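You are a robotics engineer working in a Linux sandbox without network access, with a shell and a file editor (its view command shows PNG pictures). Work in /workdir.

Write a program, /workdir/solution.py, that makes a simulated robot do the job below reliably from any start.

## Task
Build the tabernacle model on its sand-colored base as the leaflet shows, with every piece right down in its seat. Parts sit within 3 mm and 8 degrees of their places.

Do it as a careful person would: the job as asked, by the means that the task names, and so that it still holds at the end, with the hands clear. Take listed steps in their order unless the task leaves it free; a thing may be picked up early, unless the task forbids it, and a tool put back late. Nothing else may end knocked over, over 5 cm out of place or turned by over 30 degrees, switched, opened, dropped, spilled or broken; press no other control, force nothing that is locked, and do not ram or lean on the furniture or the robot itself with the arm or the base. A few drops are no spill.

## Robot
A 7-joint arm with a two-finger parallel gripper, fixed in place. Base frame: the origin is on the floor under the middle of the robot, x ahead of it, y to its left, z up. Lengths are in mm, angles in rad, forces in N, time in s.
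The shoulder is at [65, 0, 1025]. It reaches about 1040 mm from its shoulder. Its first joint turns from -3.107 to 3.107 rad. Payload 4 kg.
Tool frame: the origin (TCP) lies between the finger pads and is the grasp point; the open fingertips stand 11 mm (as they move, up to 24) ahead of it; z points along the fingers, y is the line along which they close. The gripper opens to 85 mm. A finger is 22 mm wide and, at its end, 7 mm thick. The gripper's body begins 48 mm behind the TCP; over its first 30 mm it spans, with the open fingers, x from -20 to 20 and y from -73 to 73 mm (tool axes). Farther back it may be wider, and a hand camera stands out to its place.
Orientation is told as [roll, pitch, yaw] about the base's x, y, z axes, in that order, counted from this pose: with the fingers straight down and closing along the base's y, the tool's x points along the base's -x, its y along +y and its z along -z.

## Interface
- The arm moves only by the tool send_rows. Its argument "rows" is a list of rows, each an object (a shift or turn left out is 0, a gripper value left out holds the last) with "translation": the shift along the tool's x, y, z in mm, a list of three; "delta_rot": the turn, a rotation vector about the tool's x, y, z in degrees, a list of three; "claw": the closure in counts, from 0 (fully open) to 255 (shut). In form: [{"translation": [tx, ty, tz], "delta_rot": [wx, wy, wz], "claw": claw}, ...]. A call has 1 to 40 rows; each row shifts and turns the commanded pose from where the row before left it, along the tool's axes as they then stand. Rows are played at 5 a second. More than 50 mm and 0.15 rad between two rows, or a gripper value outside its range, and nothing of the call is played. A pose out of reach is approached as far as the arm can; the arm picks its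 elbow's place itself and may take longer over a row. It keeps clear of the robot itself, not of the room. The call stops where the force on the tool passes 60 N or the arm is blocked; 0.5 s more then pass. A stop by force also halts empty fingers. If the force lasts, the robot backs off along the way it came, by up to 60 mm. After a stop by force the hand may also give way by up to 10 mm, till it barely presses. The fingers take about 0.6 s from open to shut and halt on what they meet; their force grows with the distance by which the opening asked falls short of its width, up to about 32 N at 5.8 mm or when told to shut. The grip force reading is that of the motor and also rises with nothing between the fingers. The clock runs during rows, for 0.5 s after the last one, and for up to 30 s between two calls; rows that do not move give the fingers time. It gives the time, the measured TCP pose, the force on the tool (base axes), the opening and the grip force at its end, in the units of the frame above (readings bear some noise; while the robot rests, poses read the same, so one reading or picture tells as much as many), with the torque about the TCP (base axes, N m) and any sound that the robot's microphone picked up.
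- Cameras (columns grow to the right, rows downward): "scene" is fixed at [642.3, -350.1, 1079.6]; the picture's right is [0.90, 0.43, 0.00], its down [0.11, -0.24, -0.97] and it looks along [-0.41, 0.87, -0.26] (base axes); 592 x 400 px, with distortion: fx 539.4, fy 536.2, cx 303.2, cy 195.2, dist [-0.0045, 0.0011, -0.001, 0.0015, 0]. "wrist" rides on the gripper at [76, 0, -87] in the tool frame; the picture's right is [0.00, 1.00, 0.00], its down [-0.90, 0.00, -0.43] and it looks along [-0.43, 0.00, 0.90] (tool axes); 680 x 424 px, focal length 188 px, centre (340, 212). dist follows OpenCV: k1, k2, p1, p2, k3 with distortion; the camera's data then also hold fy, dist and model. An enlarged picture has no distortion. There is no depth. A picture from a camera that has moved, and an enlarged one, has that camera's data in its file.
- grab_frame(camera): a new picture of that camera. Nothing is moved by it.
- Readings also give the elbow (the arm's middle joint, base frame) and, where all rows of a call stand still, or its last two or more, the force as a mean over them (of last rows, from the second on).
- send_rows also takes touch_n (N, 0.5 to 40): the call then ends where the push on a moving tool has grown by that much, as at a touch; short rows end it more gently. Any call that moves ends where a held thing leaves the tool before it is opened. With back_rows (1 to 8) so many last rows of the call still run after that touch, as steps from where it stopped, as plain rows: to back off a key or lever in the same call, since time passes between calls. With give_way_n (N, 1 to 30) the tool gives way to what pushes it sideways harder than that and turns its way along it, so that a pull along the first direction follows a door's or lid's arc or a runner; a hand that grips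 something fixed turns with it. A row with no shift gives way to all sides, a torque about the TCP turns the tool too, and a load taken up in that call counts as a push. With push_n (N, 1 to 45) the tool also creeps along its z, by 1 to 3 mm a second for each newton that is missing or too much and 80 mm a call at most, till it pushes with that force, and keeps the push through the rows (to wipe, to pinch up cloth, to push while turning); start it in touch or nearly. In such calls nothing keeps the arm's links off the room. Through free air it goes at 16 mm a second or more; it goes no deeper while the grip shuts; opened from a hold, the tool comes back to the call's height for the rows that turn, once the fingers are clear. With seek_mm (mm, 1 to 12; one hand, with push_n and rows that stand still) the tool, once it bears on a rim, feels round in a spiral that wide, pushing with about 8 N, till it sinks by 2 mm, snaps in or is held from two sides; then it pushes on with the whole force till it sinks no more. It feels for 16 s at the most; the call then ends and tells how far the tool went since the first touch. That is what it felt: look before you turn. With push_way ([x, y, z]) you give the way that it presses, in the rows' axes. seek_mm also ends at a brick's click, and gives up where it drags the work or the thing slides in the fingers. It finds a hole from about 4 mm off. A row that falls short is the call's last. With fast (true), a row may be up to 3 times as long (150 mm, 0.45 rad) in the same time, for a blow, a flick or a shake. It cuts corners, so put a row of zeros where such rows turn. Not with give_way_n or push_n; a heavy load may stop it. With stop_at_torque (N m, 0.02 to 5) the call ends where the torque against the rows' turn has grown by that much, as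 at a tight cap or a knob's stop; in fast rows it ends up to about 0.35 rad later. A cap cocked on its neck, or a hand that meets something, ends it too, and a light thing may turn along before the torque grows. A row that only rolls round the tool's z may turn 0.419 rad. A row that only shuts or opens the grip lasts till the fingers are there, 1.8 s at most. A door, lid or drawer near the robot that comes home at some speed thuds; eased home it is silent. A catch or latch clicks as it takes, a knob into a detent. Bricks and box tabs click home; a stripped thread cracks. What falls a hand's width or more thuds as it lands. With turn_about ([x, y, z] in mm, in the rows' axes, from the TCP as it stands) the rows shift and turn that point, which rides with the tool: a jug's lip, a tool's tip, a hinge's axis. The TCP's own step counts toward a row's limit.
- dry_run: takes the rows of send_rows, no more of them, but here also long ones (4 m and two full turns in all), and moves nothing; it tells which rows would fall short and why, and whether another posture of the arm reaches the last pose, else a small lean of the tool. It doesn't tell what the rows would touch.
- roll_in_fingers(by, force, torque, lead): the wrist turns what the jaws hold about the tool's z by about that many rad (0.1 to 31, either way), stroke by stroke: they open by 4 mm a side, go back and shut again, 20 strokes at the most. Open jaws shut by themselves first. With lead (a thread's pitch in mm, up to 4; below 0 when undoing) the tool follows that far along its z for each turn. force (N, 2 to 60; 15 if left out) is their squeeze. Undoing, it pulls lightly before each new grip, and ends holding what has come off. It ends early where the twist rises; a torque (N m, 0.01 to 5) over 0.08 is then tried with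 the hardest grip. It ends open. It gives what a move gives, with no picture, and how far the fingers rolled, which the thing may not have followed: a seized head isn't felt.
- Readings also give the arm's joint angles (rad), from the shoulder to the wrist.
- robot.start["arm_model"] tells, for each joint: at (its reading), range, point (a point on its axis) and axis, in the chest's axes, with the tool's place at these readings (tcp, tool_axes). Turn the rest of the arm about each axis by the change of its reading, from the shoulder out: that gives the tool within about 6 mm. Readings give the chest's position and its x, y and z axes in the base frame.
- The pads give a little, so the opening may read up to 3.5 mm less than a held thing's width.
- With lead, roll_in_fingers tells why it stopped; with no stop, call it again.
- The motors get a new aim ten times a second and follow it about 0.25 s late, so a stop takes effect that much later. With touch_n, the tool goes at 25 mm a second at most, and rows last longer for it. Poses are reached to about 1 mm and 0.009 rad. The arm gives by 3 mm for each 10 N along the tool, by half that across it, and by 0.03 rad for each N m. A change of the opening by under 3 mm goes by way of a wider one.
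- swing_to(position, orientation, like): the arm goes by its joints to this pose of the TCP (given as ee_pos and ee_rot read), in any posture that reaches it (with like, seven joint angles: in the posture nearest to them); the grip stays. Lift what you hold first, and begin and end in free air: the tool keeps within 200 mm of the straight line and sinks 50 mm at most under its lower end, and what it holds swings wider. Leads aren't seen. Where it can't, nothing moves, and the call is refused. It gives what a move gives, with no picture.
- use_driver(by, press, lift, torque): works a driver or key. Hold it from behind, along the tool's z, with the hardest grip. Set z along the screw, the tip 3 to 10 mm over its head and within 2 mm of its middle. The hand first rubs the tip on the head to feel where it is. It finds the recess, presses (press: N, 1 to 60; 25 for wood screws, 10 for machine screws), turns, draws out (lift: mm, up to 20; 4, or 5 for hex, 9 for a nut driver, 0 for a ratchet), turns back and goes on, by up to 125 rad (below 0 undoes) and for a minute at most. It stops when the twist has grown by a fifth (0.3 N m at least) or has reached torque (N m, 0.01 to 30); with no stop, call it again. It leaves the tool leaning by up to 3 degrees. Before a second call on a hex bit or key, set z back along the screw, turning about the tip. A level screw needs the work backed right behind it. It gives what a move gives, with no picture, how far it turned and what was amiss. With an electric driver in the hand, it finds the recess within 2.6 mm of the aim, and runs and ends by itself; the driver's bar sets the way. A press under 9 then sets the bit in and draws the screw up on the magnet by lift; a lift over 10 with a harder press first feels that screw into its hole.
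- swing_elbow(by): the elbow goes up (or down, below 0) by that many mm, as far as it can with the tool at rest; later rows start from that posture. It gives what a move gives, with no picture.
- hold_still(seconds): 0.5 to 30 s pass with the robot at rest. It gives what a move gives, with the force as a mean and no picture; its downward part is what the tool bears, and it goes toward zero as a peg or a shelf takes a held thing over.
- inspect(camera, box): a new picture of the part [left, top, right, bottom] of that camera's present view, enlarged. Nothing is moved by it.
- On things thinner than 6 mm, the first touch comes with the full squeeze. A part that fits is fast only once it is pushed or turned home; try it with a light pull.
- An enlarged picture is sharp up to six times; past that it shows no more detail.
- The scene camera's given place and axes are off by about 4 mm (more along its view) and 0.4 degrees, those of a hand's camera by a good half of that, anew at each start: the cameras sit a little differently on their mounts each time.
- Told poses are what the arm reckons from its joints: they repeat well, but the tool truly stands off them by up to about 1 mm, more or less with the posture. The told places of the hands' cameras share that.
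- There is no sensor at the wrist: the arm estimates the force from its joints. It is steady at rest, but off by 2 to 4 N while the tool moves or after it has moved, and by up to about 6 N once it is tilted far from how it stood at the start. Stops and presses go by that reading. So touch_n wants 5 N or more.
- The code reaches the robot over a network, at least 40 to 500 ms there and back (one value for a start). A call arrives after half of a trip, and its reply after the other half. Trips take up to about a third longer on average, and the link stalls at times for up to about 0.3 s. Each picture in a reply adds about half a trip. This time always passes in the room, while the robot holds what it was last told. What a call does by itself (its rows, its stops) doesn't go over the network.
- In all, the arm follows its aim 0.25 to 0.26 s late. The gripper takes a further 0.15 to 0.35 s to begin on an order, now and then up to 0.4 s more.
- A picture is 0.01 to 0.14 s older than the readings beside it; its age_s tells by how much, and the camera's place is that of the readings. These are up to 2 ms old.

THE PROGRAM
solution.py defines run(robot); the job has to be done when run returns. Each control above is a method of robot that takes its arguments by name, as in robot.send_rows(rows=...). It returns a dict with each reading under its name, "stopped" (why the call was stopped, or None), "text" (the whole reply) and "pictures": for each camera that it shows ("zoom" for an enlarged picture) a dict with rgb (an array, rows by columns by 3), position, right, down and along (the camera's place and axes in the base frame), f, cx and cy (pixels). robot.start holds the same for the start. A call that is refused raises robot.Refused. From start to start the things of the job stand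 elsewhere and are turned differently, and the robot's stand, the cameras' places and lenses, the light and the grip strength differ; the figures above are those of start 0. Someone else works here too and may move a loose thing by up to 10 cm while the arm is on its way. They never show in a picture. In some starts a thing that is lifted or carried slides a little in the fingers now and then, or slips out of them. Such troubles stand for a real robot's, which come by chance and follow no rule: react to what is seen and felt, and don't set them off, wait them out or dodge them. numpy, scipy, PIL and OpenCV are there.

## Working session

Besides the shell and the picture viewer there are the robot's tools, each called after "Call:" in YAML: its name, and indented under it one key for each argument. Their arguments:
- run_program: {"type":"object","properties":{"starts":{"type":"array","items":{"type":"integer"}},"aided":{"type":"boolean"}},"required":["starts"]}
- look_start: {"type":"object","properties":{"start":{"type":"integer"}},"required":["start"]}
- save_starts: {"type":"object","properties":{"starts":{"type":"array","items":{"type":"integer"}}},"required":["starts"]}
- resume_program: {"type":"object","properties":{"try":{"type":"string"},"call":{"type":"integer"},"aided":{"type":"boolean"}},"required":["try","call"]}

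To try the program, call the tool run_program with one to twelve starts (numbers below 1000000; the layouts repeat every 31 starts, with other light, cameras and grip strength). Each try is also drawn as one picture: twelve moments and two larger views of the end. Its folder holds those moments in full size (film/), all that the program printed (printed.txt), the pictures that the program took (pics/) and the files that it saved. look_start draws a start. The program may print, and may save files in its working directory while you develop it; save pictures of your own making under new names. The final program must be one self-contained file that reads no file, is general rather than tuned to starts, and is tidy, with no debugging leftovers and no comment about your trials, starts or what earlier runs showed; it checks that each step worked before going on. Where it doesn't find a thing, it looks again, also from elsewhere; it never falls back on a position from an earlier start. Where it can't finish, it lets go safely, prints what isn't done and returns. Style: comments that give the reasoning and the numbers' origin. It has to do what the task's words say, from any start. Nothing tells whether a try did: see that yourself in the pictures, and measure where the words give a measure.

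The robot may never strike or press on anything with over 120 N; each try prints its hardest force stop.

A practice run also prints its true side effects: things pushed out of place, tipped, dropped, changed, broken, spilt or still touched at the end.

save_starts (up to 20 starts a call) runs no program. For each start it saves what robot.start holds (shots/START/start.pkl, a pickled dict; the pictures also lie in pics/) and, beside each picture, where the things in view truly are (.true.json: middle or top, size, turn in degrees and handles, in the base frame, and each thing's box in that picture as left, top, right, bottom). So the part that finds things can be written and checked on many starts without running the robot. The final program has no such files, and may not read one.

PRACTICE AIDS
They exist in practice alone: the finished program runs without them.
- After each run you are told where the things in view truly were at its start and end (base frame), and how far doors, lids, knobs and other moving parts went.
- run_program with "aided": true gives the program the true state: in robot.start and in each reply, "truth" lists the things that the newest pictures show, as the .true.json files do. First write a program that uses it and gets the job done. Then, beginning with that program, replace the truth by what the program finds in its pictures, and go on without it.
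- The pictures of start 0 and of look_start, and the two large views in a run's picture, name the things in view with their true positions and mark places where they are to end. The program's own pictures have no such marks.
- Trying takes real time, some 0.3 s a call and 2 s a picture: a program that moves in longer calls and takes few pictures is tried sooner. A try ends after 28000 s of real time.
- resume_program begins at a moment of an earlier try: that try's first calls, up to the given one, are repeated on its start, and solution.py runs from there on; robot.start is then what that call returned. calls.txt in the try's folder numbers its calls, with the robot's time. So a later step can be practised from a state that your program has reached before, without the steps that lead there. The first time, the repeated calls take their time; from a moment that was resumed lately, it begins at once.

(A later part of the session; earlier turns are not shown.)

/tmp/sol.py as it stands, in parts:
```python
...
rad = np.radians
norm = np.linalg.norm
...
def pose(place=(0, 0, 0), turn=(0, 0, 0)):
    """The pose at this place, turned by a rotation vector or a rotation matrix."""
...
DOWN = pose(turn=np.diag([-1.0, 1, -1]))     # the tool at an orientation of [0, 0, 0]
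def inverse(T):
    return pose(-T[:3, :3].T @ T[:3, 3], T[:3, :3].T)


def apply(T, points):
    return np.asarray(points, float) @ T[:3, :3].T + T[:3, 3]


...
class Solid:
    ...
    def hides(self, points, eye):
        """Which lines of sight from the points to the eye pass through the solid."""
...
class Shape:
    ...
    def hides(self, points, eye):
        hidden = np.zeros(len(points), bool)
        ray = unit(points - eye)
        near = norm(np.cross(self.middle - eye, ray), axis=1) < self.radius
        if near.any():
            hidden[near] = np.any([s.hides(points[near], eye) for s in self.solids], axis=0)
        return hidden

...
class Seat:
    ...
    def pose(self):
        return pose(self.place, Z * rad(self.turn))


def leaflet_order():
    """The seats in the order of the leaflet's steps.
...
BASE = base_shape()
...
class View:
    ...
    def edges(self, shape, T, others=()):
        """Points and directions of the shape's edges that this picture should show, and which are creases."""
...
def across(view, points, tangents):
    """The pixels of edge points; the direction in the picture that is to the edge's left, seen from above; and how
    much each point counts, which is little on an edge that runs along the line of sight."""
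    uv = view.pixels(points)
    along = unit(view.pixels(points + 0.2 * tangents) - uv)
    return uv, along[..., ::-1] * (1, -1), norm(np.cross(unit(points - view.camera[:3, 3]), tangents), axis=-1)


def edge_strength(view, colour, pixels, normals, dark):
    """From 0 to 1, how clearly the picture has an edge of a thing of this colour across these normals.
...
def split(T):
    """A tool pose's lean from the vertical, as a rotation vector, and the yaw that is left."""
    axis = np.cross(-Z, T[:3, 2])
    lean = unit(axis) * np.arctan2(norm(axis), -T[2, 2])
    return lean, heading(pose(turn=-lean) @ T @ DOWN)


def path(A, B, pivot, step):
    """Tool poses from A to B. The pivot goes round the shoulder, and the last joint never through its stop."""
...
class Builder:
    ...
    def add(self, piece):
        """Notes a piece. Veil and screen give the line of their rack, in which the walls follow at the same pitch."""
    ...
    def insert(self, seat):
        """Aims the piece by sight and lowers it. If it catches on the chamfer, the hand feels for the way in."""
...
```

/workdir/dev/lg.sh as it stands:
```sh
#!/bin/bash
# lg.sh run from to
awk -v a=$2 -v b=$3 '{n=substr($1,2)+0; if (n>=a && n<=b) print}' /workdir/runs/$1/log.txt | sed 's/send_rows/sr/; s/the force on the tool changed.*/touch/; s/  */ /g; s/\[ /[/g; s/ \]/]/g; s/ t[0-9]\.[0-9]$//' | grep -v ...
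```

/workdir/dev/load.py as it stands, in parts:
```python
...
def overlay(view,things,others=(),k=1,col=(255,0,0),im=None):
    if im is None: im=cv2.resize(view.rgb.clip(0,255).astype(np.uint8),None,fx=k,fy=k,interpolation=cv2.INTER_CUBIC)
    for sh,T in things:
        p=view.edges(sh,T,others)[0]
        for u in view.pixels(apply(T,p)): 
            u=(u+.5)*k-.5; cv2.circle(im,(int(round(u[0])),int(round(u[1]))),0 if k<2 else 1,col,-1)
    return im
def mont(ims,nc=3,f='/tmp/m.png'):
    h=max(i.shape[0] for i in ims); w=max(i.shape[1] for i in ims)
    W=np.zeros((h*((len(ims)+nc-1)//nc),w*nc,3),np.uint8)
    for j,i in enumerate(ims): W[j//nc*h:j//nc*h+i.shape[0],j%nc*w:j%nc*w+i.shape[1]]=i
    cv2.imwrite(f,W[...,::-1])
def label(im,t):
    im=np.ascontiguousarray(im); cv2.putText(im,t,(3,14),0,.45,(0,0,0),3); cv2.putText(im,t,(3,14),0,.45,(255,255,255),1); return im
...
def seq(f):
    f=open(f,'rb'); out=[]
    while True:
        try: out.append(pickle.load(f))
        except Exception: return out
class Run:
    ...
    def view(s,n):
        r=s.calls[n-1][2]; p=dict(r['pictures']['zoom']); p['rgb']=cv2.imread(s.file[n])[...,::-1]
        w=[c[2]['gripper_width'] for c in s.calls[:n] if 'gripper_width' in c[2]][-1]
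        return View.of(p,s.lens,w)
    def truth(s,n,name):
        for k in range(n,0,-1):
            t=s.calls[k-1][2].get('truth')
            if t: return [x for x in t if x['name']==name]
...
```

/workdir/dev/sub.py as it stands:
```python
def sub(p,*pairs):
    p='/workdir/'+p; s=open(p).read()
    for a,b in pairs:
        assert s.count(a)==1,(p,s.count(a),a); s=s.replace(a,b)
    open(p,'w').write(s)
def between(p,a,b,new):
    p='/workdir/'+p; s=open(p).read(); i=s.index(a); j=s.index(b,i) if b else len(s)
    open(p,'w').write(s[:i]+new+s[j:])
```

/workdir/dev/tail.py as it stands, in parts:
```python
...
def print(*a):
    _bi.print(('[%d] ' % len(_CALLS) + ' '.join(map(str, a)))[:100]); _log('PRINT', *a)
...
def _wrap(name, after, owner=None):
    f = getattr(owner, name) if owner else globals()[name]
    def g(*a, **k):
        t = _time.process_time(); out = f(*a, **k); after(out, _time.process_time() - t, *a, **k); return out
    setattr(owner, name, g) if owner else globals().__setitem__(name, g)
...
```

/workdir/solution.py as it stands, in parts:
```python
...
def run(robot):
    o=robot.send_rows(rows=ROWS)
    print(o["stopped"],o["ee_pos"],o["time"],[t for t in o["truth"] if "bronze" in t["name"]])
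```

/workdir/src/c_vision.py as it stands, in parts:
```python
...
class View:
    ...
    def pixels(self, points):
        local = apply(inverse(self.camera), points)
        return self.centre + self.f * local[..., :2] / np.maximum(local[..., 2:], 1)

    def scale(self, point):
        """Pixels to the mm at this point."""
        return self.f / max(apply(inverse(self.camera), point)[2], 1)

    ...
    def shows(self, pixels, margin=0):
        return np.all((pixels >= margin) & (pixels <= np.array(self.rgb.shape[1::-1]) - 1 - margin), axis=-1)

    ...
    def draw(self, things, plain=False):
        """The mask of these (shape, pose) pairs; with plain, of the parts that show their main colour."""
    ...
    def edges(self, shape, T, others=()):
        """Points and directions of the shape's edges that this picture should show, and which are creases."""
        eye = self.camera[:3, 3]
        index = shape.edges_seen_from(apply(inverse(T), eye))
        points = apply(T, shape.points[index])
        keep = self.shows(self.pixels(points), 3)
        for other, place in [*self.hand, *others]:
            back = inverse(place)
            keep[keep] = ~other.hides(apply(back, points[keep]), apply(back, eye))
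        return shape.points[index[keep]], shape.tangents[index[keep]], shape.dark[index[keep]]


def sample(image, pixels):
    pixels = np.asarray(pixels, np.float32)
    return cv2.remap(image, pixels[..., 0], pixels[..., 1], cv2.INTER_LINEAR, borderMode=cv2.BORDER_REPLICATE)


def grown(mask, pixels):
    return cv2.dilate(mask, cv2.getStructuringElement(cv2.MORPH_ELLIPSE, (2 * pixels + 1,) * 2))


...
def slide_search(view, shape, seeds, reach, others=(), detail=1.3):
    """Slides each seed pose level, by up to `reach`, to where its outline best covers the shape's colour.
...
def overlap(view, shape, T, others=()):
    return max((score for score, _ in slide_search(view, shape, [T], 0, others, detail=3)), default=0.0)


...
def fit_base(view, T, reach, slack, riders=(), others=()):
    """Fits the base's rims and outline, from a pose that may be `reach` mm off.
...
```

```bash
cd /workdir; cat > /tmp/t.py <<'E'
import sys; sys.path.insert(0,'/workdir/dev')
from load import *
def tool(rec): return pose(rec['ee_pos'], Rotation.from_euler('xyz', rec['ee_rot']).as_matrix()) @ DOWN
for d in sorted(glob.glob('/workdir/runs/013*')):
    C=[(i+1,c) for i,c in enumerate(seq(d+'/calls.seq')) if c[0]=='send_rows']
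    for k,(i,c) in enumerate(C):
        if 'seek_mm' in c[1] and k+2<len(C) and 'claw' in C[k+1][1][1]['rows'][0]:
            T0=tool(C[k-1][1][2]); T1=tool(c[2]); T2=tool(C[k+1][1][2]); T=T2.copy()
            for r in C[k+2][1][1]['rows']: T=T@pose(r.get('translation',(0,0,0)),rad(r.get('delta_rot',(0,0,0))))
            T3=tool(C[k+2][1][2])
            print(d[-3:],i,'seek',(T1-T0)[:3,3].round(1),'F',c[2]['force'],'open',(T2-T1)[:3,3].round(1),'err',(T3-T)[:3,3].round(1),'t%.0f'%(c[2]['time']-C[k-1][1][2]['time']),(c[2]['stopped'] or '')[:40], [l[:110] for l in c[2]['text'].split('\n')[11:] if 'chest' not in l])
E
python3 /tmp/t.py
```

```text
rt0 44 seek [ 0.  -0.8 -8.3] F [0.4, 0.2, 1.2] open [0.  0.2 0. ] err [-0.4  0.5 -0.3] t7 stopped in row 6: it sank and bears agai ['the tool went since the first touch: [0.1, -0.8, -8.4]', 'stopped in row 6: it sank and bears again, or is held from two sides; the commanded pose is now the measured o']
rt1 62 seek [-0.2 -0.8 -7.9] F [-1.5, 1.0, 0.3] open [0.  0.1 0. ] err [ 0.2  0.2 -0.1] t5 stopped in row 6: it sank and bears agai ['the tool went since the first touch: [-0.6, -1.1, -8.3]', 'stopped in row 6: it sank and bears again, or is held from two sides; the commanded pose is now the measured o']
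t10 95 seek [-1.7 -0.8 -7.5] F [1.7, 0.1, -1.2] open [0. 0. 0.] err [-0.5  0.   0. ] t9 stopped in row 6: it sank and bears agai ['the tool went since the first touch: [-1.6, -1.1, 0.3]', 'stopped in row 6: it sank and bears again, or is held from two sides; the commanded pose is now the measured o']
t11 60 seek [ 1.1  0.  -7.7] F [-2.7, -0.8, 2.4] open [0. 0. 0.] err [ 0.2  0.  -0.3] t6 stopped in row 6: it sank and bears agai ['the tool went since the first touch: [1.0, -0.2, -7.8]', 'stopped in row 6: it sank and bears again, or is held from two sides; the commanded pose is now the measured o']
t11 182 seek [ 0.9  0.7 -7.4] F [-1.2, -2.3, 2.5] open [0. 0. 0.] err [-0.   0.1 -0.6] t4 stopped in row 6: it sank and bears agai ['the tool went since the first touch: [0.6, 0.7, -7.8]', 'stopped in row 6: it sank and bears again, or is held from two sides; the commanded pose is now the measured o']
t11 252 seek [-0.2 -0.3 -7.8] F [-2.6, -2.3, -1.4] open [0. 0. 0.] err [-0.   0.2 -0.4] t4 stopped in row 6: it sank and bears agai ['the tool went since the first touch: [-0.2, -0.4, -8.1]', 'stopped in row 6: it sank and bears again, or is held from two sides; the commanded pose is now the measured o']
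t11 346 seek [ 0.7 -1.8 -4.6] F [-2.6, 2.3, 7.5] open [0.  0.  0.2] err [ 1.4 -2.2 -6.8] t17  ['the tool went since the first touch: [0.9, -1.7, -4.3]']
rt2 63 seek [-0.3 -0.2 -7.9] F [-1.1, -0.7, 1.9] open [-0.1  0.1  0. ] err [-0.1  0.3 -0.8] t4 stopped in row 6: it sank and bears agai ['the tool went since the first touch: [-0.1, -0.5, -8.0]', 'stopped in row 6: it sank and bears again, or is held from two sides; the commanded pose is now the measured o']
rt2 152 seek [-0.2  0.3 -7.3] F [-1.3, -1.2, -0.2] open [0. 0. 0.] err [ 0.3  0.5 -0.4] t5 stopped in row 6: it sank and bears agai ['the tool went since the first touch: [-0.1, 0.2, -7.9]', 'stopped in row 6: it sank and bears again, or is held from two sides; the commanded pose is now the measured o']
rt2 256 seek [ 0.1 -0.1 -8.2] F [-0.4, -1.5, 0.3] open [0. 0. 0.] err [-0.1  0.   0.3] t4 stopped in row 6: it sank and bears agai ['the tool went since the first touch: [0.0, 0.1, -7.9]', 'stopped in row 6: it sank and bears again, or is held from two sides; the commanded pose is now the measured o']
rt4 43 seek [ 0.1 -0.3 -7.8] F [-2.2, 5.0, 6.1] open [-0.1  0.1  0. ] err [ 1.6 -3.8 -3. ] t19  ['the tool went since the first touch: [0.3, -0.4, -0.1]']
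rt4 305 seek [-1.6 -0.5 -8.1] F [-0.7, 1.5, 1.7] open [0.4 0.  0.1] err [ 0.3 -0.1 -0.1] t4 stopped in row 6: it sank and bears agai ['the tool went since the first touch: [-1.4, -0.1, -8.0]', 'stopped in row 6: it sank and bears again, or is held from two sides; the commanded pose is now the measured o']
rt4 325 seek [ 0.7  0.2 -8.5] F [-0.6, 1.7, 1.9] open [0.  0.1 0. ] err [-0.2 -0.3 -0.3] t4 stopped in row 6: it sank and bears agai ['the tool went since the first touch: [0.6, 0.0, -8.2]', 'stopped in row 6: it sank and bears again, or is held from two sides; the commanded pose is now the measured o']
rt4 361 seek [ 0.7 -1.  -8.1] F [-1.0, 7.3, 7.4] open [-0.1  0.   0.1] err [-0.2 -3.  -3.5] t19  ['the tool went since the first touch: [0.5, -1.1, -0.7]']
rt5 296 seek [-0.3 -2.1 -0.7] F [3.4, 0.6, 10.2] open [0.2 0.  0.1] err [-3.7  1.4 -5.4] t17  ['the tool went since the first touch: [-0.6, -2.3, -0.4]']
rt5 317 seek [ 0.1  1.8 -8.3] F [-1.8, 0.4, 9.2] open [0.1 0.1 0. ] err [-0.3 -1.8 -4. ] t19  ['the tool went since the first touch: [0.1, 2.0, -0.4]']
rt5 443 seek [ 1.1 -1.1 -7.8] F [1.7, 1.8, -0.2] open [0.  0.1 0. ] err [-0.1  0.4 -0.3] t6 stopped in row 6: it sank and bears agai ['the tool went since the first touch: [1.0, -1.2, -7.9]', 'stopped in row 6: it sank and bears again, or is held from two sides; the commanded pose is now the measured o']
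rt5 520 seek [ 0.9 -3.4 -3.9] F [1.7, 3.3, 7.8] open [-0.2 -0.1  0.1] err [ 1.8 -2.2 -6.5] t17  ['the tool went since the first touch: [1.0, -3.0, -3.7]']
rt7 166 seek [-0.3 -1.  -9.5] F [-1.2, 4.6, 8.2] open [-0.3 -0.1 -0.2] err [ 0.4 -3.6 -7.2] t19  ['the tool went since the first touch: [-0.6, -1.2, -1.6]']
rt7 242 seek [-4.1 -4.3 -8.2] F [4.8, 5.4, 3.9] open [-0.1  0.2  0. ] err [-2.6 -5.4 -7.8] t18  ['the tool went since the first touch: [-4.3, -4.2, -0.7]']
rt7 267 seek [-0.3  0.4 -7.7] F [0.7, 0.1, 0.3] open [0.1 0.1 0. ] err [ 0.1  0.  -0.3] t4 stopped in row 6: it sank and bears agai ['the tool went since the first touch: [-0.5, 0.4, -8.0]', 'stopped in row 6: it sank and bears again, or is held from two sides; the commanded pose is now the measured o']
rt8 119 seek [-0.3  0.2 -7.8] F [1.6, -1.4, 1.3] open [-0.1  0.3  0. ] err [ 0.4  0.2 -0.5] t4 stopped in row 6: it sank and bears agai ['the tool went since the first touch: [0.0, 0.2, -7.7]', 'stopped in row 6: it sank and bears again, or is held from two sides; the commanded pose is now the measured o']
rt9 122 seek [-0.3  0.  -8. ] F [-0.8, 0.0, -1.0] open [0. 0. 0.] err [0.  0.3 0.1] t4 stopped in row 6: it sank and bears agai ['the tool went since the first touch: [-0.7, -0.3, -8.0]', 'stopped in row 6: it sank and bears again, or is held from two sides; the commanded pose is now the measured o']
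rt9 244 seek [-4.  -1.7 -7. ] F [5.0, -5.7, 8.7] open [0.3 0.  0.2] err [-7.   3.6 -7.5] t18  ['the tool went since the first touch: [-3.7, -1.9, 0.5]']
rt9 347 seek [-0.1 -0.7 -8.1] F [-3.0, 0.6, 7.3] open [-0.3 -0.3  0. ] err [ 2.4 -1.8 -6. ] t19  ['the tool went since the first touch: [0.0, -0.6, -0.5]']
rt9 410 seek [ 0.2 -1.2 -3. ] F [2.1, -3.7, 7.4] open [-0.1  0.   0.1] err [-4.   1.2 -6.7] t17  ['the tool went since the first touch: [0.3, -1.7, -2.8]']
```

```bash
cd /workdir; dev/lg.sh 013_start5 505 516 "TRUE" | cut -c1-110; dev/lg.sh 013_start8 371 378 "TRUE"| cut -c1-110; dev/lg.sh 013_start9 400 407 "TRUE"| cut -c1-110; cat > /tmp/t.py <<'E'
import sys; sys.path.insert(0,'/workdir/dev')
from load import *
ims=[]
S=leaflet_order()
for name,ns in (('013_start5',(509,515)),('013_start8',(373,377)),('013_start9',(404,406))):
    r=Run(name)
    for n in ns:
        n=min(k for k in r.file if k>=n); v=r.view(n)
        t=r.truth(n,'tabernacle base')
        ims.append(label(overlay(v,[(BASE,r.base)],[(s.kind.seated,r.base@s.pose) for s in S[:17]]),'%s %d'%(name,n)))
mont(ims,2)
E
python3 /tmp/t.py
```

```text
[505] sr 33 {} [412.5, 313.1, 936.9] F [0.4, 2.8, 0.2] w 6.8 q7 -1.281 
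[506] held long wall 0.74 169 dfoot [-2.76 0.45 5.29] drot [-0.05 -1.8 -0.03]
[506] base 0.47 297 [0.46 -1.32 0.06 0.04 -0.28 -0.08]
[506] base 0.47 295 [0.48 -1.31 0.24 0.05 -0.25 -0.08]
[507] sr 2 {} [411.4, 308.9, 937.2] F [0.4, 2.7, 0.2] w 6.8 q7 -1.302 
[508] sr 20 {'touch_n': 7} [411.1, 309.3, 853.6] F [0.4, 1.4, 0.3] w 6.8 q7 -1.253 
[509] held long wall 0.77 169 dfoot [-2.04 0.01 -1.67] drot [0. -2.09 0.06]
[509] base 0.29 266 [-0.79 0.04 -0.16 0.04 -0.12 0.03]
[509] base 0.30 252 [-0.81 0.03 -0.03 0.01 -0.02 0.06]
[509] PRINT long wall: the base isn't where it was
[510] sr 12 {} [411.8, 308.7, 943.2] F [-0.3, 1.2, 0.2] w 6.8 q7 -1.321 
[511] sr 16 {} [418.0, 316.9, 1049.7] F [3.2, 0.5, 0.4] w 6.8 q7 0.089 
[513] base 0.24 618 [13.16 10.59 1.14 -0.41 -2.62 0.04]
[513] base 0.44 674 [0.01 0.74 -0.63 -0.69 -0.28 0.11]
[514] sr 4 {} [418.3, 317.5, 1049.8] F [3.0, 0.6, 0.4] w 6.8 q7 0.089 
[516] base 0.23 611 [13.28 10.74 1.54 0.74 -2.22 0.29]
[516] base 0.44 661 [0.21 -0.03 -0.61 -0.71 -0.24 0.1]
[516] PRINT long wall: the base isn't in sight
[371] sr 2 {} [328.1, 377.7, 935.8] F [1.7, -1.7, -0.1] w 6.8 q7 -1.454 
[372] sr 21 {'touch_n': 7} [327.6, 377.0, 847.7] F [1.9, -2.1, 0.6] w 6.8 q7 -1.386 
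[373] held long wall 0.74 176 dfoot [0.03 -0.05 0.12] drot [-0.04 -0.03 -0.05]
[373] base 0.31 247 [-0.15 0.2 -0.29 -0.02 -0.04 -0.03]
[373] base 0.31 247 [-0.15 0.2 -0.29 -0.02 -0.04 -0.04]
[373] PRINT long wall: the base isn't where it was
[374] sr 12 {} [327.7, 377.3, 936.9] F [1.4, -1.8, 0.6] w 6.8 q7 -1.466 
[375] sr 17 {} [336.8, 382.5, 1050.3] F [0.6, -0.6, -0.5] w 6.8 q7 0.066 
[377] base 0.20 602 [0.25 9.86 3.06 1.52 0.65 -1.1]
[377] base 0.59 629 [1.63 0.41 -0.57 -0.16 -0.33 -0.76]
[378] sr 19 {} [326.6, 380.2, 936.5] F [1.4, -1.3, 0.9] w 6.8 q7 -1.466 
[400] sr 12 {} [284.1, 536.0, 940.3] F [-2.7, -2.0, -1.4] w 6.7 q7 1.288 
[401] sr 15 {} [374.8, 466.5, 1048.7] F [-1.7, 0.4, -0.2] w 6.7 q7 0.103 
[403] base 0.24 570 [-11.16 8.53 2.12 -1.58 -0.21 -1.76]
[403] base 0.31 502 [0.73 -14.59 -7.44 -0.45 -0.47 -1.36]
[404] sr 10 {} [146.4, 585.8, 1049.0] F [-0.3, 1.4, -0.5] w 6.7 q7 0.049 
[406] base 0.22 689 [-1.25 -13.13 -1.94 -0.1 -0.19 2.24]
[406] base 0.25 614 [-14.63 12.49 -2.07 -0.08 -0.5 2.33]
[406] PRINT long wall: the base isn't in sight
[407] sr 4 {} [146.5, 585.8, 1049.0] F [-0.7, 1.2, 0.3] w 6.7 q7 0.049 
```

View /tmp/m.png

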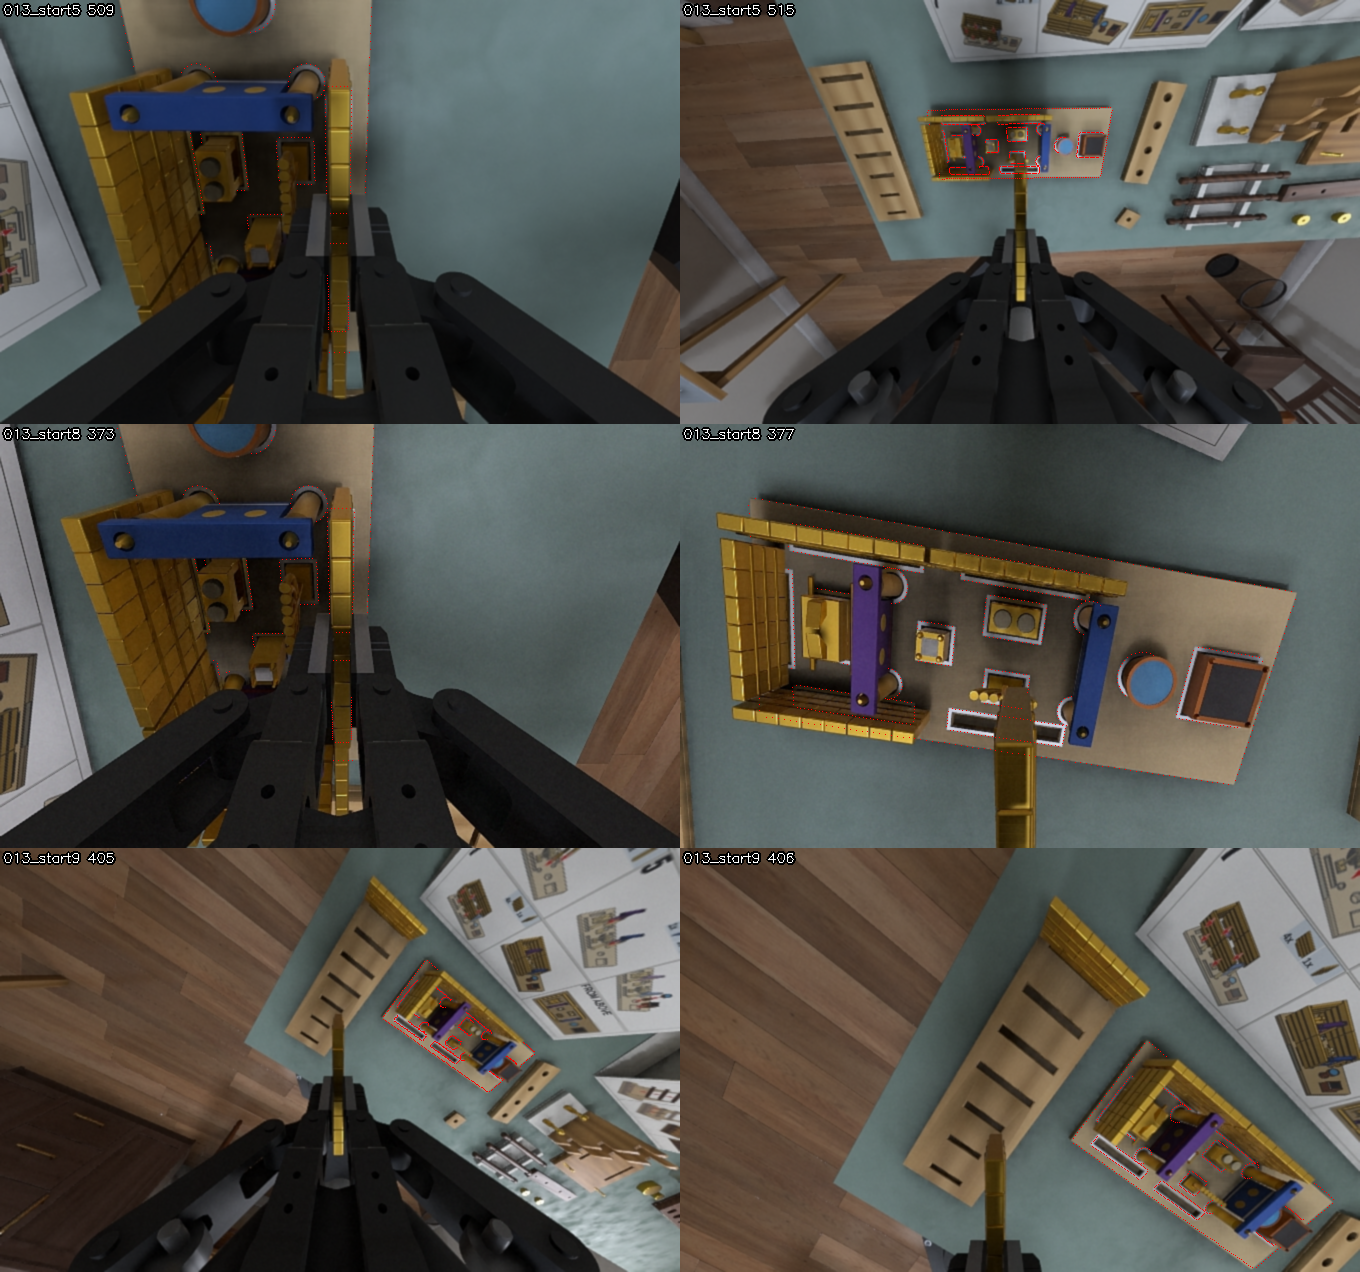

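```bash
cd /workdir; ls runs/013_start0 runs/013_start0/pics | head -20; ls shots/0; dev/lg.sh 013_start7 322 366 "  base\|held\|sr" | cut -c1-110; dev/lg.sh 013_start7 336 339 "  base\|held"
```

```text
runs/013_start0:
calls.seq
calls.txt
film
film.png
log.txt
over.seq
pics
printed.txt
solution.py

runs/013_start0/pics:
000_scene.json
000_scene.png
000_wrist.json
000_wrist.png
003_zoom.json
003_zoom.png
004_zoom.json
004_zoom.png
pics
start.pkl
[322] base 0.66 392 [-0.3 -0.09 -0.05 0.02 0. 0.06]
[322] base 0.66 392 [-0.3 -0.09 -0.05 0.02 0. 0.06]
[322] misfit [0.28 -0.08 0.45] [0.1 -0.24 -0.08]
[322] CHECK long wall True 0.84 198
[322] PLAN long wall cost 3.1 w6.7 tilt 0 slide 0 lean 0.0/2.7 t0.2 rt839 [304. 665.34 745.81]
[324] match long wall 0.79 [301.77 664.84 745.82 0.09 0.26 -44.84] moved [-2.23 -0.5]
[328] TRUE long wall [303. 665. 799.] -45.0 tilt 0
[329] TRUE long wall [566. 528. 888.] 137.0 tilt 6
[330] base 0.72 390 [1.09 0.75 -0.15 -0.11 -0.2 0.17]
[331] TRUE long wall [570. 526. 888.] 137.0 tilt 6
[332] TRUE long wall [573. 527. 802.] 136.0 tilt 3
[333] base 0.66 276 [-0.22 0.36 0.01 -0.02 -0.24 -0.01]
[333] base 0.66 276 [-0.22 0.37 0.01 -0.02 -0.24 -0.02]
[334] TRUE long wall [570. 530. 799.] 137.0 tilt 3
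[335] TRUE long wall [569. 530. 786.] 137.0 tilt 3
[336] base 0.55 292 [-0.23 0.17 -0.27 -0.01 -0.15 -0.01]
[336] base 0.55 292 [-0.23 0.17 -0.27 -0.01 -0.15 -0.01]
[336] misfit [0.47 -0.11 2.86] [-0.44 0.08 -0.11]
[339] base 0.65 420 [0.57 -0.03 -0.03 -0.04 -0.25 0.06]
[339] base 0.65 420 [0.57 -0.03 -0.03 -0.04 -0.25 0.06]
[339] misfit [0.37 -0.04 3.9] [-0.04 -0.03 -0.04]
[339] CHECK long wall False 0.67 176
[339] PRINT long wall: it doesn't sit right after the release
[344] base 0.33 715 [-1.46 -0.38 1.41 1.2 1.32 0.62]
[344] base 0.56 760 [2.88 -0.13 -0.87 -0.79 -0.56 0.65]
[344] PLAN long wall cost 3.3 w6.7 tilt 0 slide 0 lean 0.0/2.8 t0.4 rt898 [571.22 531.08 747.72]
[346] match long wall 0.70 [570.51 531.23 747.45 -2.05 -4.58 136.54] moved [-0.71 0.15]
[351] TRUE long wall [569. 530. 803.] 137.0 tilt 4
[353] base 0.73 391 [0.5 0.12 0.03 -0.11 -0.22 -0.]
[356] base 0.65 279 [-0.4 0.57 -0.15 -0.06 -0.19 -0.05]
[356] base 0.65 279 [-0.39 0.57 -0.15 -0.06 -0.19 -0.04]
[359] base 0.55 292 [-0.05 0.02 -0.38 -0.03 -0.17 0.02]
[359] base 0.55 292 [-0.05 0.02 -0.36 -0. -0.16 0.02]
[359] misfit [0.79 -0.43 2.68] [-0.78 0.13 -0.43]
[362] base 0.64 419 [0.47 -0.19 0.27 -0.07 -0.24 0.02]
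[362] base 0.63 419 [0.47 -0.19 0.29 -0.05 -0.22 0.02]
[362] misfit [0.35 -0.11 4.08] [0.04 0. -0.11]
[362] CHECK long wall False 0.71 176
[362] PRINT long wall: it doesn't sit right after the release
[336] base 0.55 292 [-0.23 0.17 -0.27 -0.01 -0.15 -0.01]
[336] base 0.55 292 [-0.23 0.17 -0.27 -0.01 -0.15 -0.01]
[336] misfit [0.47 -0.11 2.86] [-0.44 0.08 -0.11]
[337] sr 3 {} [567.4, 528.4, 831.0] F [-1.4, -0.7, 0.6] w 22.1 q7 -1.492 
[338] sr 10 {} [567.0, 527.7, 886.1] F [-1.6, -1.8, -0.2] w 22.1 q7 -1.501 
[339] base 0.65 420 [0.57 -0.03 -0.03 -0.04 -0.25 0.06]
[339] base 0.65 420 [0.57 -0.03 -0.03 -0.04 -0.25 0.06]
[339] misfit [0.37 -0.04 3.9] [-0.04 -0.03 -0.04]
[339] CHECK long wall False 0.67 176
[339] PRINT long wall: it doesn't sit right after the release
```

```bash
cd /workdir; cat > dev/replay.py <<'E'
# replays a recorded run with its own solution.py and stores the arguments of the vision calls (shapes by name)
import sys,os,glob,pickle,cv2,numpy as np,json,tempfile
d='/workdir/runs/'+sys.argv[1]; os.chdir(tempfile.mkdtemp())
def seq(f):
    f=open(f,'rb'); out=[]
    while True:
        try: out.append(pickle.load(f))
        except Exception: return out
calls=seq(d+'/calls.seq'); files=sorted(glob.glob(d+'/pics/*_zoom.png'),key=lambda f:int(f.split('/')[-1].split('_')[0]))
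G={'__name__':'sol'}; import types; M=types.ModuleType('sol'); sys.modules['sol']=M; exec(compile(open(d+'/solution.py').read(),'sol','exec'),M.__dict__); M._SAVE=False
class R:
    class Refused(Exception): pass
    def __init__(s):
        s.n=0; s.p=0; s.start=pickle.load(open('/workdir/shots/%d/start.pkl'%int(sys.argv[1].split('start')[1]),'rb'))
    def __getattr__(s,name):
        def f(**kw):
            c=calls[s.n]; assert c[0]==name,(s.n,c[0],name); s.n+=1; out=dict(c[2])
            if name=='inspect':
                out['pictures']={'zoom':dict(out['pictures']['zoom'],rgb=cv2.imread(files[s.p])[...,::-1])}; s.p+=1
            return out
        return f
r=R(); D=[]
names={}
for nm,k in M.__dict__.items():
    if isinstance(k,M.Kind):
        for a in ('laid_out','seated','shape'): names[id(getattr(k,a))]=nm+'.'+a
    if isinstance(k,M.Shape): names[id(k)]=nm
def enc(x):
    if isinstance(x,M.Shape): return '@'+names[id(x)]
    if isinstance(x,M.View): return '@view'
    if isinstance(x,M.Fit): return (x.pose,x.support,x.count)
    if isinstance(x,(list,tuple)): return [enc(y) for y in x]
    return x
for fn in ('fit_base','fit_held','fit_seated','match'):
    M._wrap(fn,lambda o,t,*a,fn=fn,**k: D.append((r.n,fn,enc(a),enc(o))))
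M.run(r); pickle.dump(D,open(d+'/vis.pkl','wb')); print(sys.argv[1],r.n,len(calls),len(D))
E
export OMP_NUM_THREADS=1 OPENBLAS_NUM_THREADS=1; (for s in 5 8 1 4 0; do python3 dev/replay.py 013_start$s 2>&1 | tail -1; done > /tmp/r1.txt &) ; for s in 9 11 7 2 10; do python3 dev/replay.py 013_start$s 2>&1 | tail -1; done; cat /tmp/r1.txt
```

```text
013_start9 443 443 288
013_start11 398 398 258
013_start7 429 429 333
013_start2 388 388 335
013_start10 366 366 298
013_start5 614 614 382
013_start8 397 397 355
013_start1 467 467 350
013_start4 374 374 310
```

```bash
cd /workdir; cat /tmp/r1.txt | tail -1; cat >> dev/load.py <<'E'
def dec(x,view):
    if isinstance(x,str) and x=='@view': return view
    if isinstance(x,str) and x.startswith('@'): return eval(x[1:],sol.__dict__)
    if isinstance(x,list): return [dec(y,view) for y in x]
    return x
def vis(r,fn,pick=lambda n,a,o:True):
    last=None
    for n,f,a,o in pickle.load(open(r.dir+'/vis.pkl','rb')):
        if f==fn and pick(n,a,o):
            if last is None or last[0]!=n: last=n,r.view(n)
            yield n,dec(a,last[1]),o
E
cat > /tmp/t.py <<'E'
import sys; sys.path.insert(0,'/workdir/dev')
from load import *
ims=[]
for name in ('013_start5','013_start8','013_start9','013_start11','013_start7','013_start0'):
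    r=Run(name); L=list(vis(r,'fit_base',lambda n,a,o:a[2]==0 and o[1]<0.52))
    L.sort(key=lambda x:x[2][1]); print(name,len(L),r.lens.brightness)
    for n,a,o in L[:1]:
        v=a[0]; T=o[0]; hid=a[5]+[(s,T@P) for s,P in a[4]]
        p,t,dk=v.edges(BASE,T,hid); uv,nr,c=across(v,apply(T,p),t@T[:3,:3].T)
        st=np.max([edge_strength(v,'sand',(uv+k*nr)[None],nr[None],dk[None])[0] for k in (-1,0,1)],axis=0)
        im=np.ascontiguousarray((255*(v.rgb/200).clip(0,1)**.6).astype(np.uint8))
        for u,s in zip(uv,st): cv2.circle(im,(int(round(u[0])),int(round(u[1]))),1,(0,255,0) if s>.45 else (255,255,0) if s>.3 else (255,0,0),-1)
        ims.append(label(im,'%s %d %.2f'%(name,n,o[1])))
mont(ims,2)
E
python3 /tmp/t.py
```

```text
013_start4 374 374 310
013_start5 4 124.38977
013_start8 4 143.49496
013_start9 6 125.02486
013_start11 5 111.7117
013_start7 21 127.7748Traceback (most recent call last):
  File "/tmp/t.py", line 5, in <module>
    r=Run(name); L=list(vis(r,'fit_base',lambda n,a,o:a[2]==0 and o[1]<0.52))
                   ~~~~^^^^^^^^^^^^^^^^^^^^^^^^^^^^^^^^^^^^^^^^^^^^^^^^^^^^^^
  File "/workdir/dev/load.py", line 56, in vis
    for n,f,a,o in pickle.load(open(r.dir+'/vis.pkl','rb')):
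                               ~~~~^^^^^^^^^^^^^^^^^^^^^^^
FileNotFoundError: [Errno 2] No such file or directory: '/workdir/runs/013_start0/vis.pkl'
```

View /tmp/m.png

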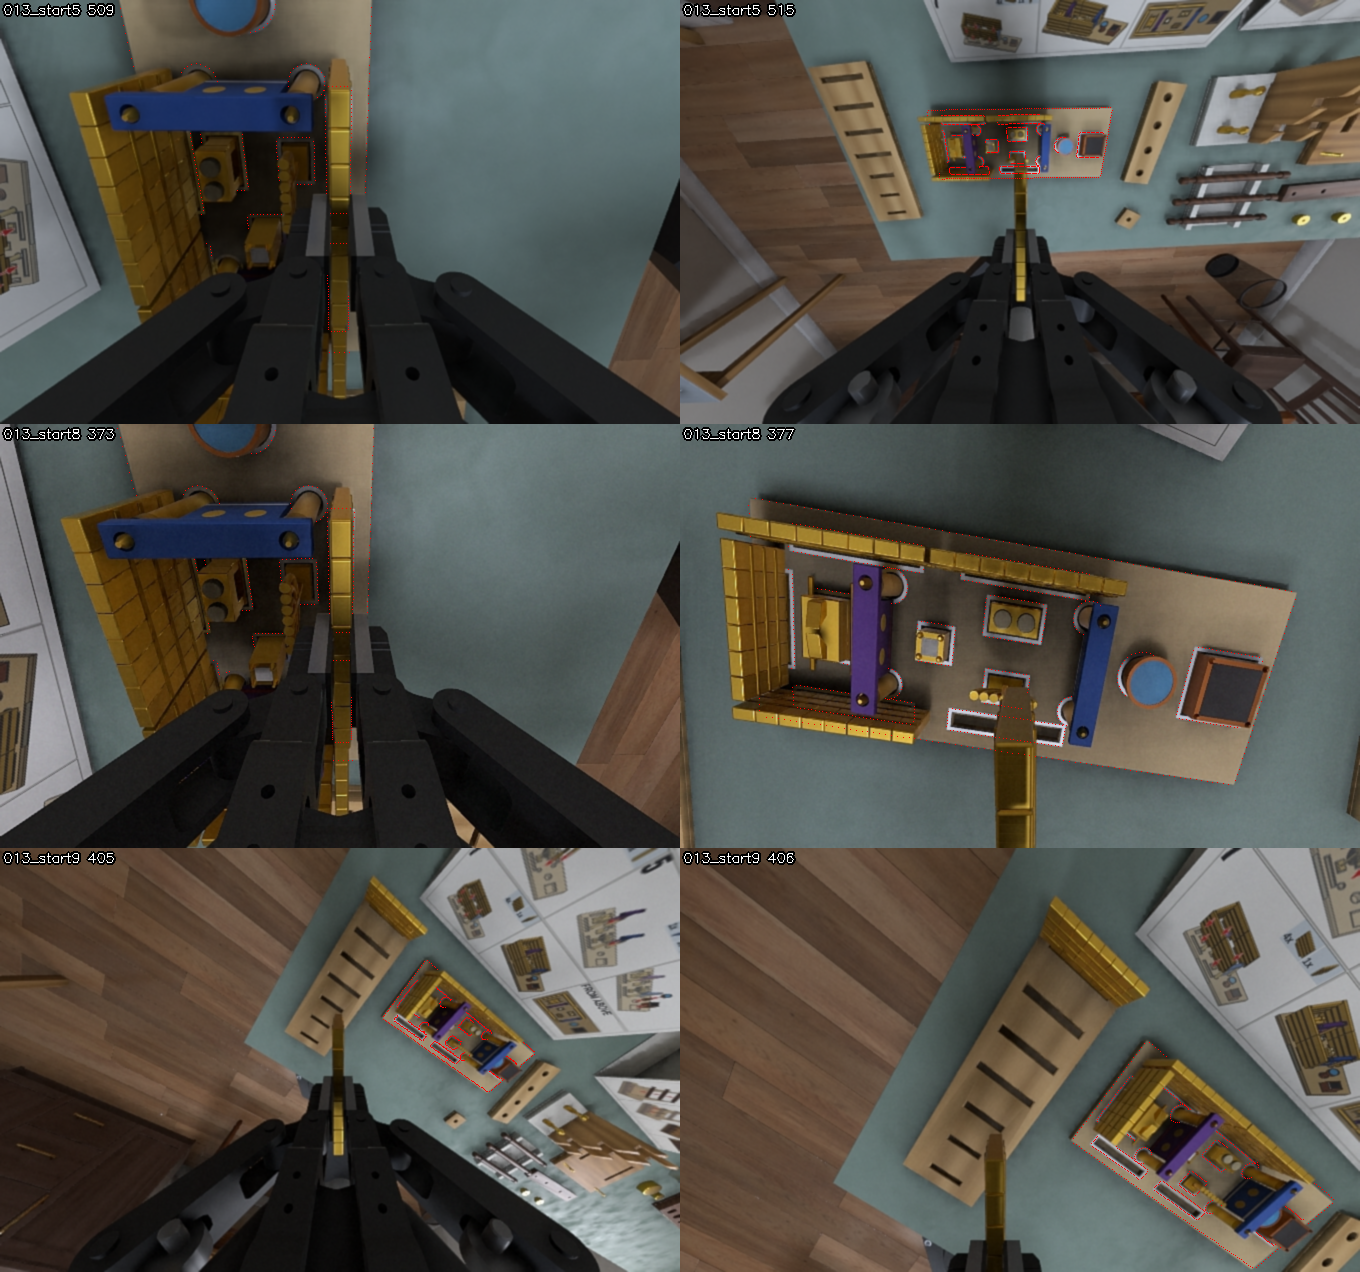

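```bash
cd /workdir; sleep 45; cat /tmp/r1.txt | tail -1; sed -i "s/,'013_start7','013_start0')/)/" /tmp/t.py; python3 /tmp/t.py
```

```text
013_start0 370 370 298
013_start5 4 124.38977
013_start8 4 143.49496
013_start9 6 125.02486
013_start11 5 111.7117
```

View /tmp/m.png

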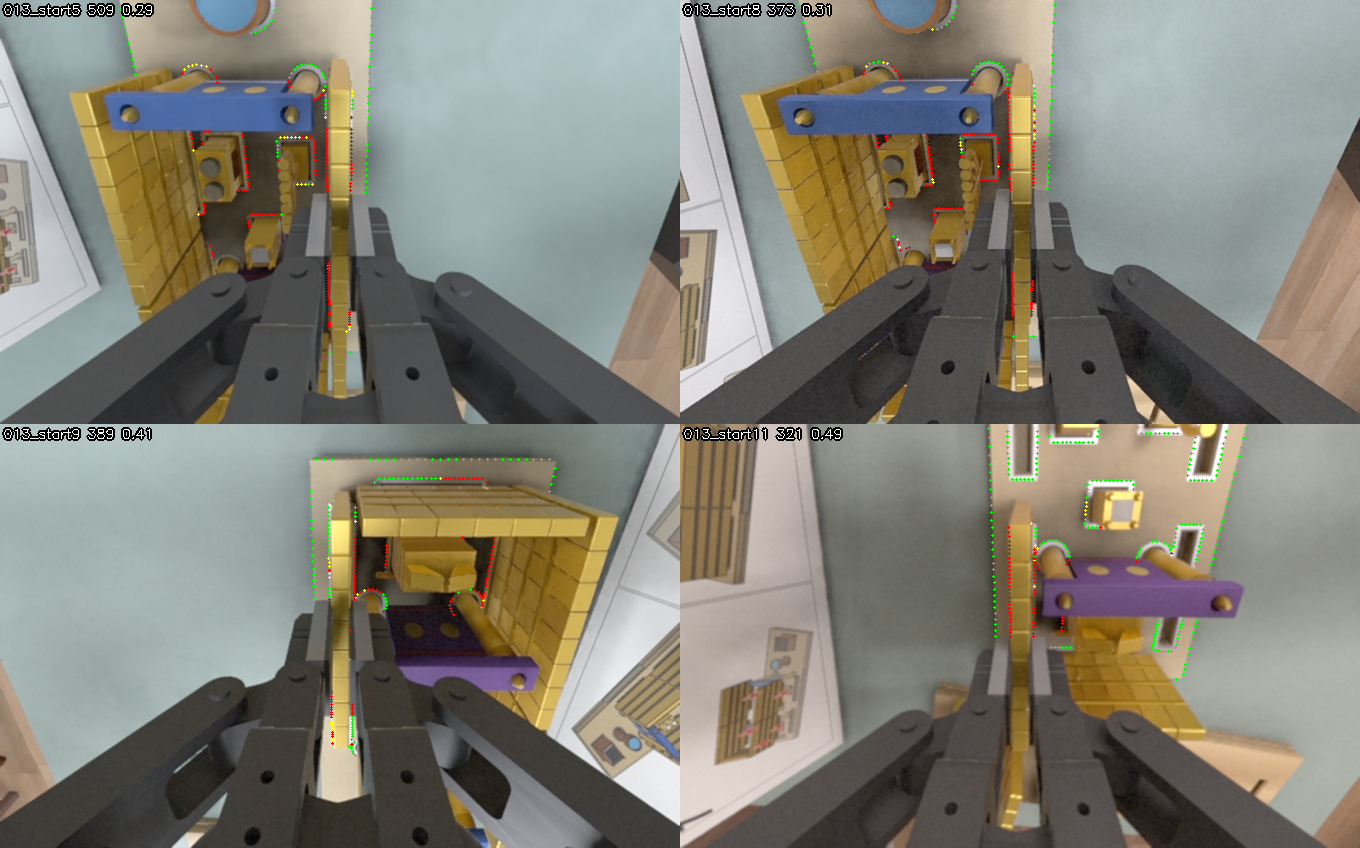

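```bash
cd /workdir/dev; python3 - <<'E'
from sub import *
sub('src/c_vision.py',("""        keep = self.shows(self.pixels(points), 3)
        for other, place in [*self.hand, *others]:
            back = inverse(place)
            keep[keep] = ~other.hides(apply(back, points[keep]), apply(back, eye))
""","""        keep = self.shows(self.pixels(points), 3)
        if shape is BASE:       # it lies under all else, and its rims fade close to other things and in their shade
            lit = grown(self.rgb.max(axis=2), 3) > 0.55 * self.lens.brightness
            clear = lit * (1 - grown(self.draw([*self.hand, *others]), round(0.8 * self.scale(T[:3, 3]))))
            keep &= sample(clear, self.pixels(points)[None])[0] > 0
        else:
            for other, place in [*self.hand, *others]:
                back = inverse(place)
                keep[keep] = ~other.hides(apply(back, points[keep]), apply(back, eye))
"""),("""    return max((score for score, _ in slide_search(view, shape, [T], 0, others, detail=3)), default=0.0)""",
"""    return max([0.0, *[score for score, _ in slide_search(view, shape, [T], 0, others, detail=3)]])"""))
E
cat > /tmp/t.py <<'E'
import sys; sys.path.insert(0,'/workdir/dev')
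from load import *
for name in sys.argv[1:]:
    r=Run(name); L=list(vis(r,'fit_base',lambda n,a,o:a[2]==0 and o[1]<0.62)); L.sort(key=lambda x:x[2][1])
    seen=set()
    for n,a,o in L:
        if n in seen or len(seen)>=4: continue
        seen.add(n); v,T=a[:2]; t=time.time()
        f=fit_base(v,T,0,a[3],a[4],a[5]); t=time.time()-t; out=[]
        for d in ((6,-3),(-7,4),(20,0),(-35,0),(0,20),(60,30)):
            g=fit_base(v,f.pose@pose((*d,0)),9,(2,2,.7,.15,.15,1),a[4],a[5]); out.append('%.2f/%.0f'%(g.support,norm((g.pose-f.pose)[:2,3])))
        print(name[-3:],n,'%.2f->%.2f'%(o[1],f.support),f.count,(inverse(o[0])@f.pose)[:3,3],'t%.2f'%t,*out)
E
python3 /tmp/t.py 013_start5 013_start8 013_start9 > /tmp/o1 & python3 /tmp/t.py 013_start11 013_start7 013_start2; wait; cat /tmp/o1
```

```text
rt5 509 0.29->0.44 137 [-0.01 -0.06  0.04] t0.08 0.49/0 0.46/0 0.27/26 0.43/42 0.26/22 0.15/65
rt5 506 0.47->0.64 165 [ 0.05 -0.04  0.48] t0.07 0.65/0 0.64/0 0.30/29 0.38/34 0.22/21 0.21/74
rt5 492 0.48->0.75 75 [-0.03 -0.03  0.11] t0.05 0.72/0 0.73/0 0.57/19 0.33/25 0.42/9 0.50/73
rt5 495 0.51->0.78 118 [-0.05 -0.01  0.04] t0.05 0.78/0 0.78/0 0.64/12 0.40/26 0.44/16 0.32/74
rt8 373 0.31->0.56 90 [ 0.02 -0.11 -0.03] t0.05 0.58/0 0.58/0 0.28/20 0.49/44 0.20/19 0.25/56
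rt8 385 0.46->0.81 93 [ 0.06 -0.03 -0.12] t0.05 0.82/0 0.80/0 0.43/23 0.61/34 0.28/21 0.23/56
rt8 388 0.47->0.78 169 [ 0.07 -0.01  0.07] t0.06 0.81/0 0.76/0 0.49/15 0.46/37 0.23/12 0.14/64
rt8 359 0.50->0.78 100 [-0.08  0.04  0.17] t0.05 0.76/0 0.78/0 0.56/12 0.50/26 0.36/17 0.34/73
rt9 389 0.41->0.70 98 [0.03 0.19 0.33] t0.05 0.68/0 0.71/0 0.44/15 0.29/32 0.39/12 0.41/72
rt9 382 0.44->0.56 122 [ 0.05 -0.04  0.27] t0.05 0.57/0 0.59/0 0.49/12 0.44/26 0.32/16 0.44/76
rt9 391 0.46->0.71 102 [-0.16  0.96  0.42] t0.05 0.70/1 0.73/0 0.59/16 0.36/31 0.33/12 0.50/74
rt9 396 0.48->0.67 126 [ 0.02  0.01 -0.  ] t0.05 0.66/0 0.71/0 0.59/25 0.32/25 0.40/13 0.36/70Traceback (most recent call last):
  File "/tmp/t.py", line 2, in <module>
    from load import *
  File "/workdir/dev/load.py", line 6, in <module>
    np.set_printoptions(suppress=True,precision=2,linewidth=170)
    ^^
NameError: name 'np' is not defined
```

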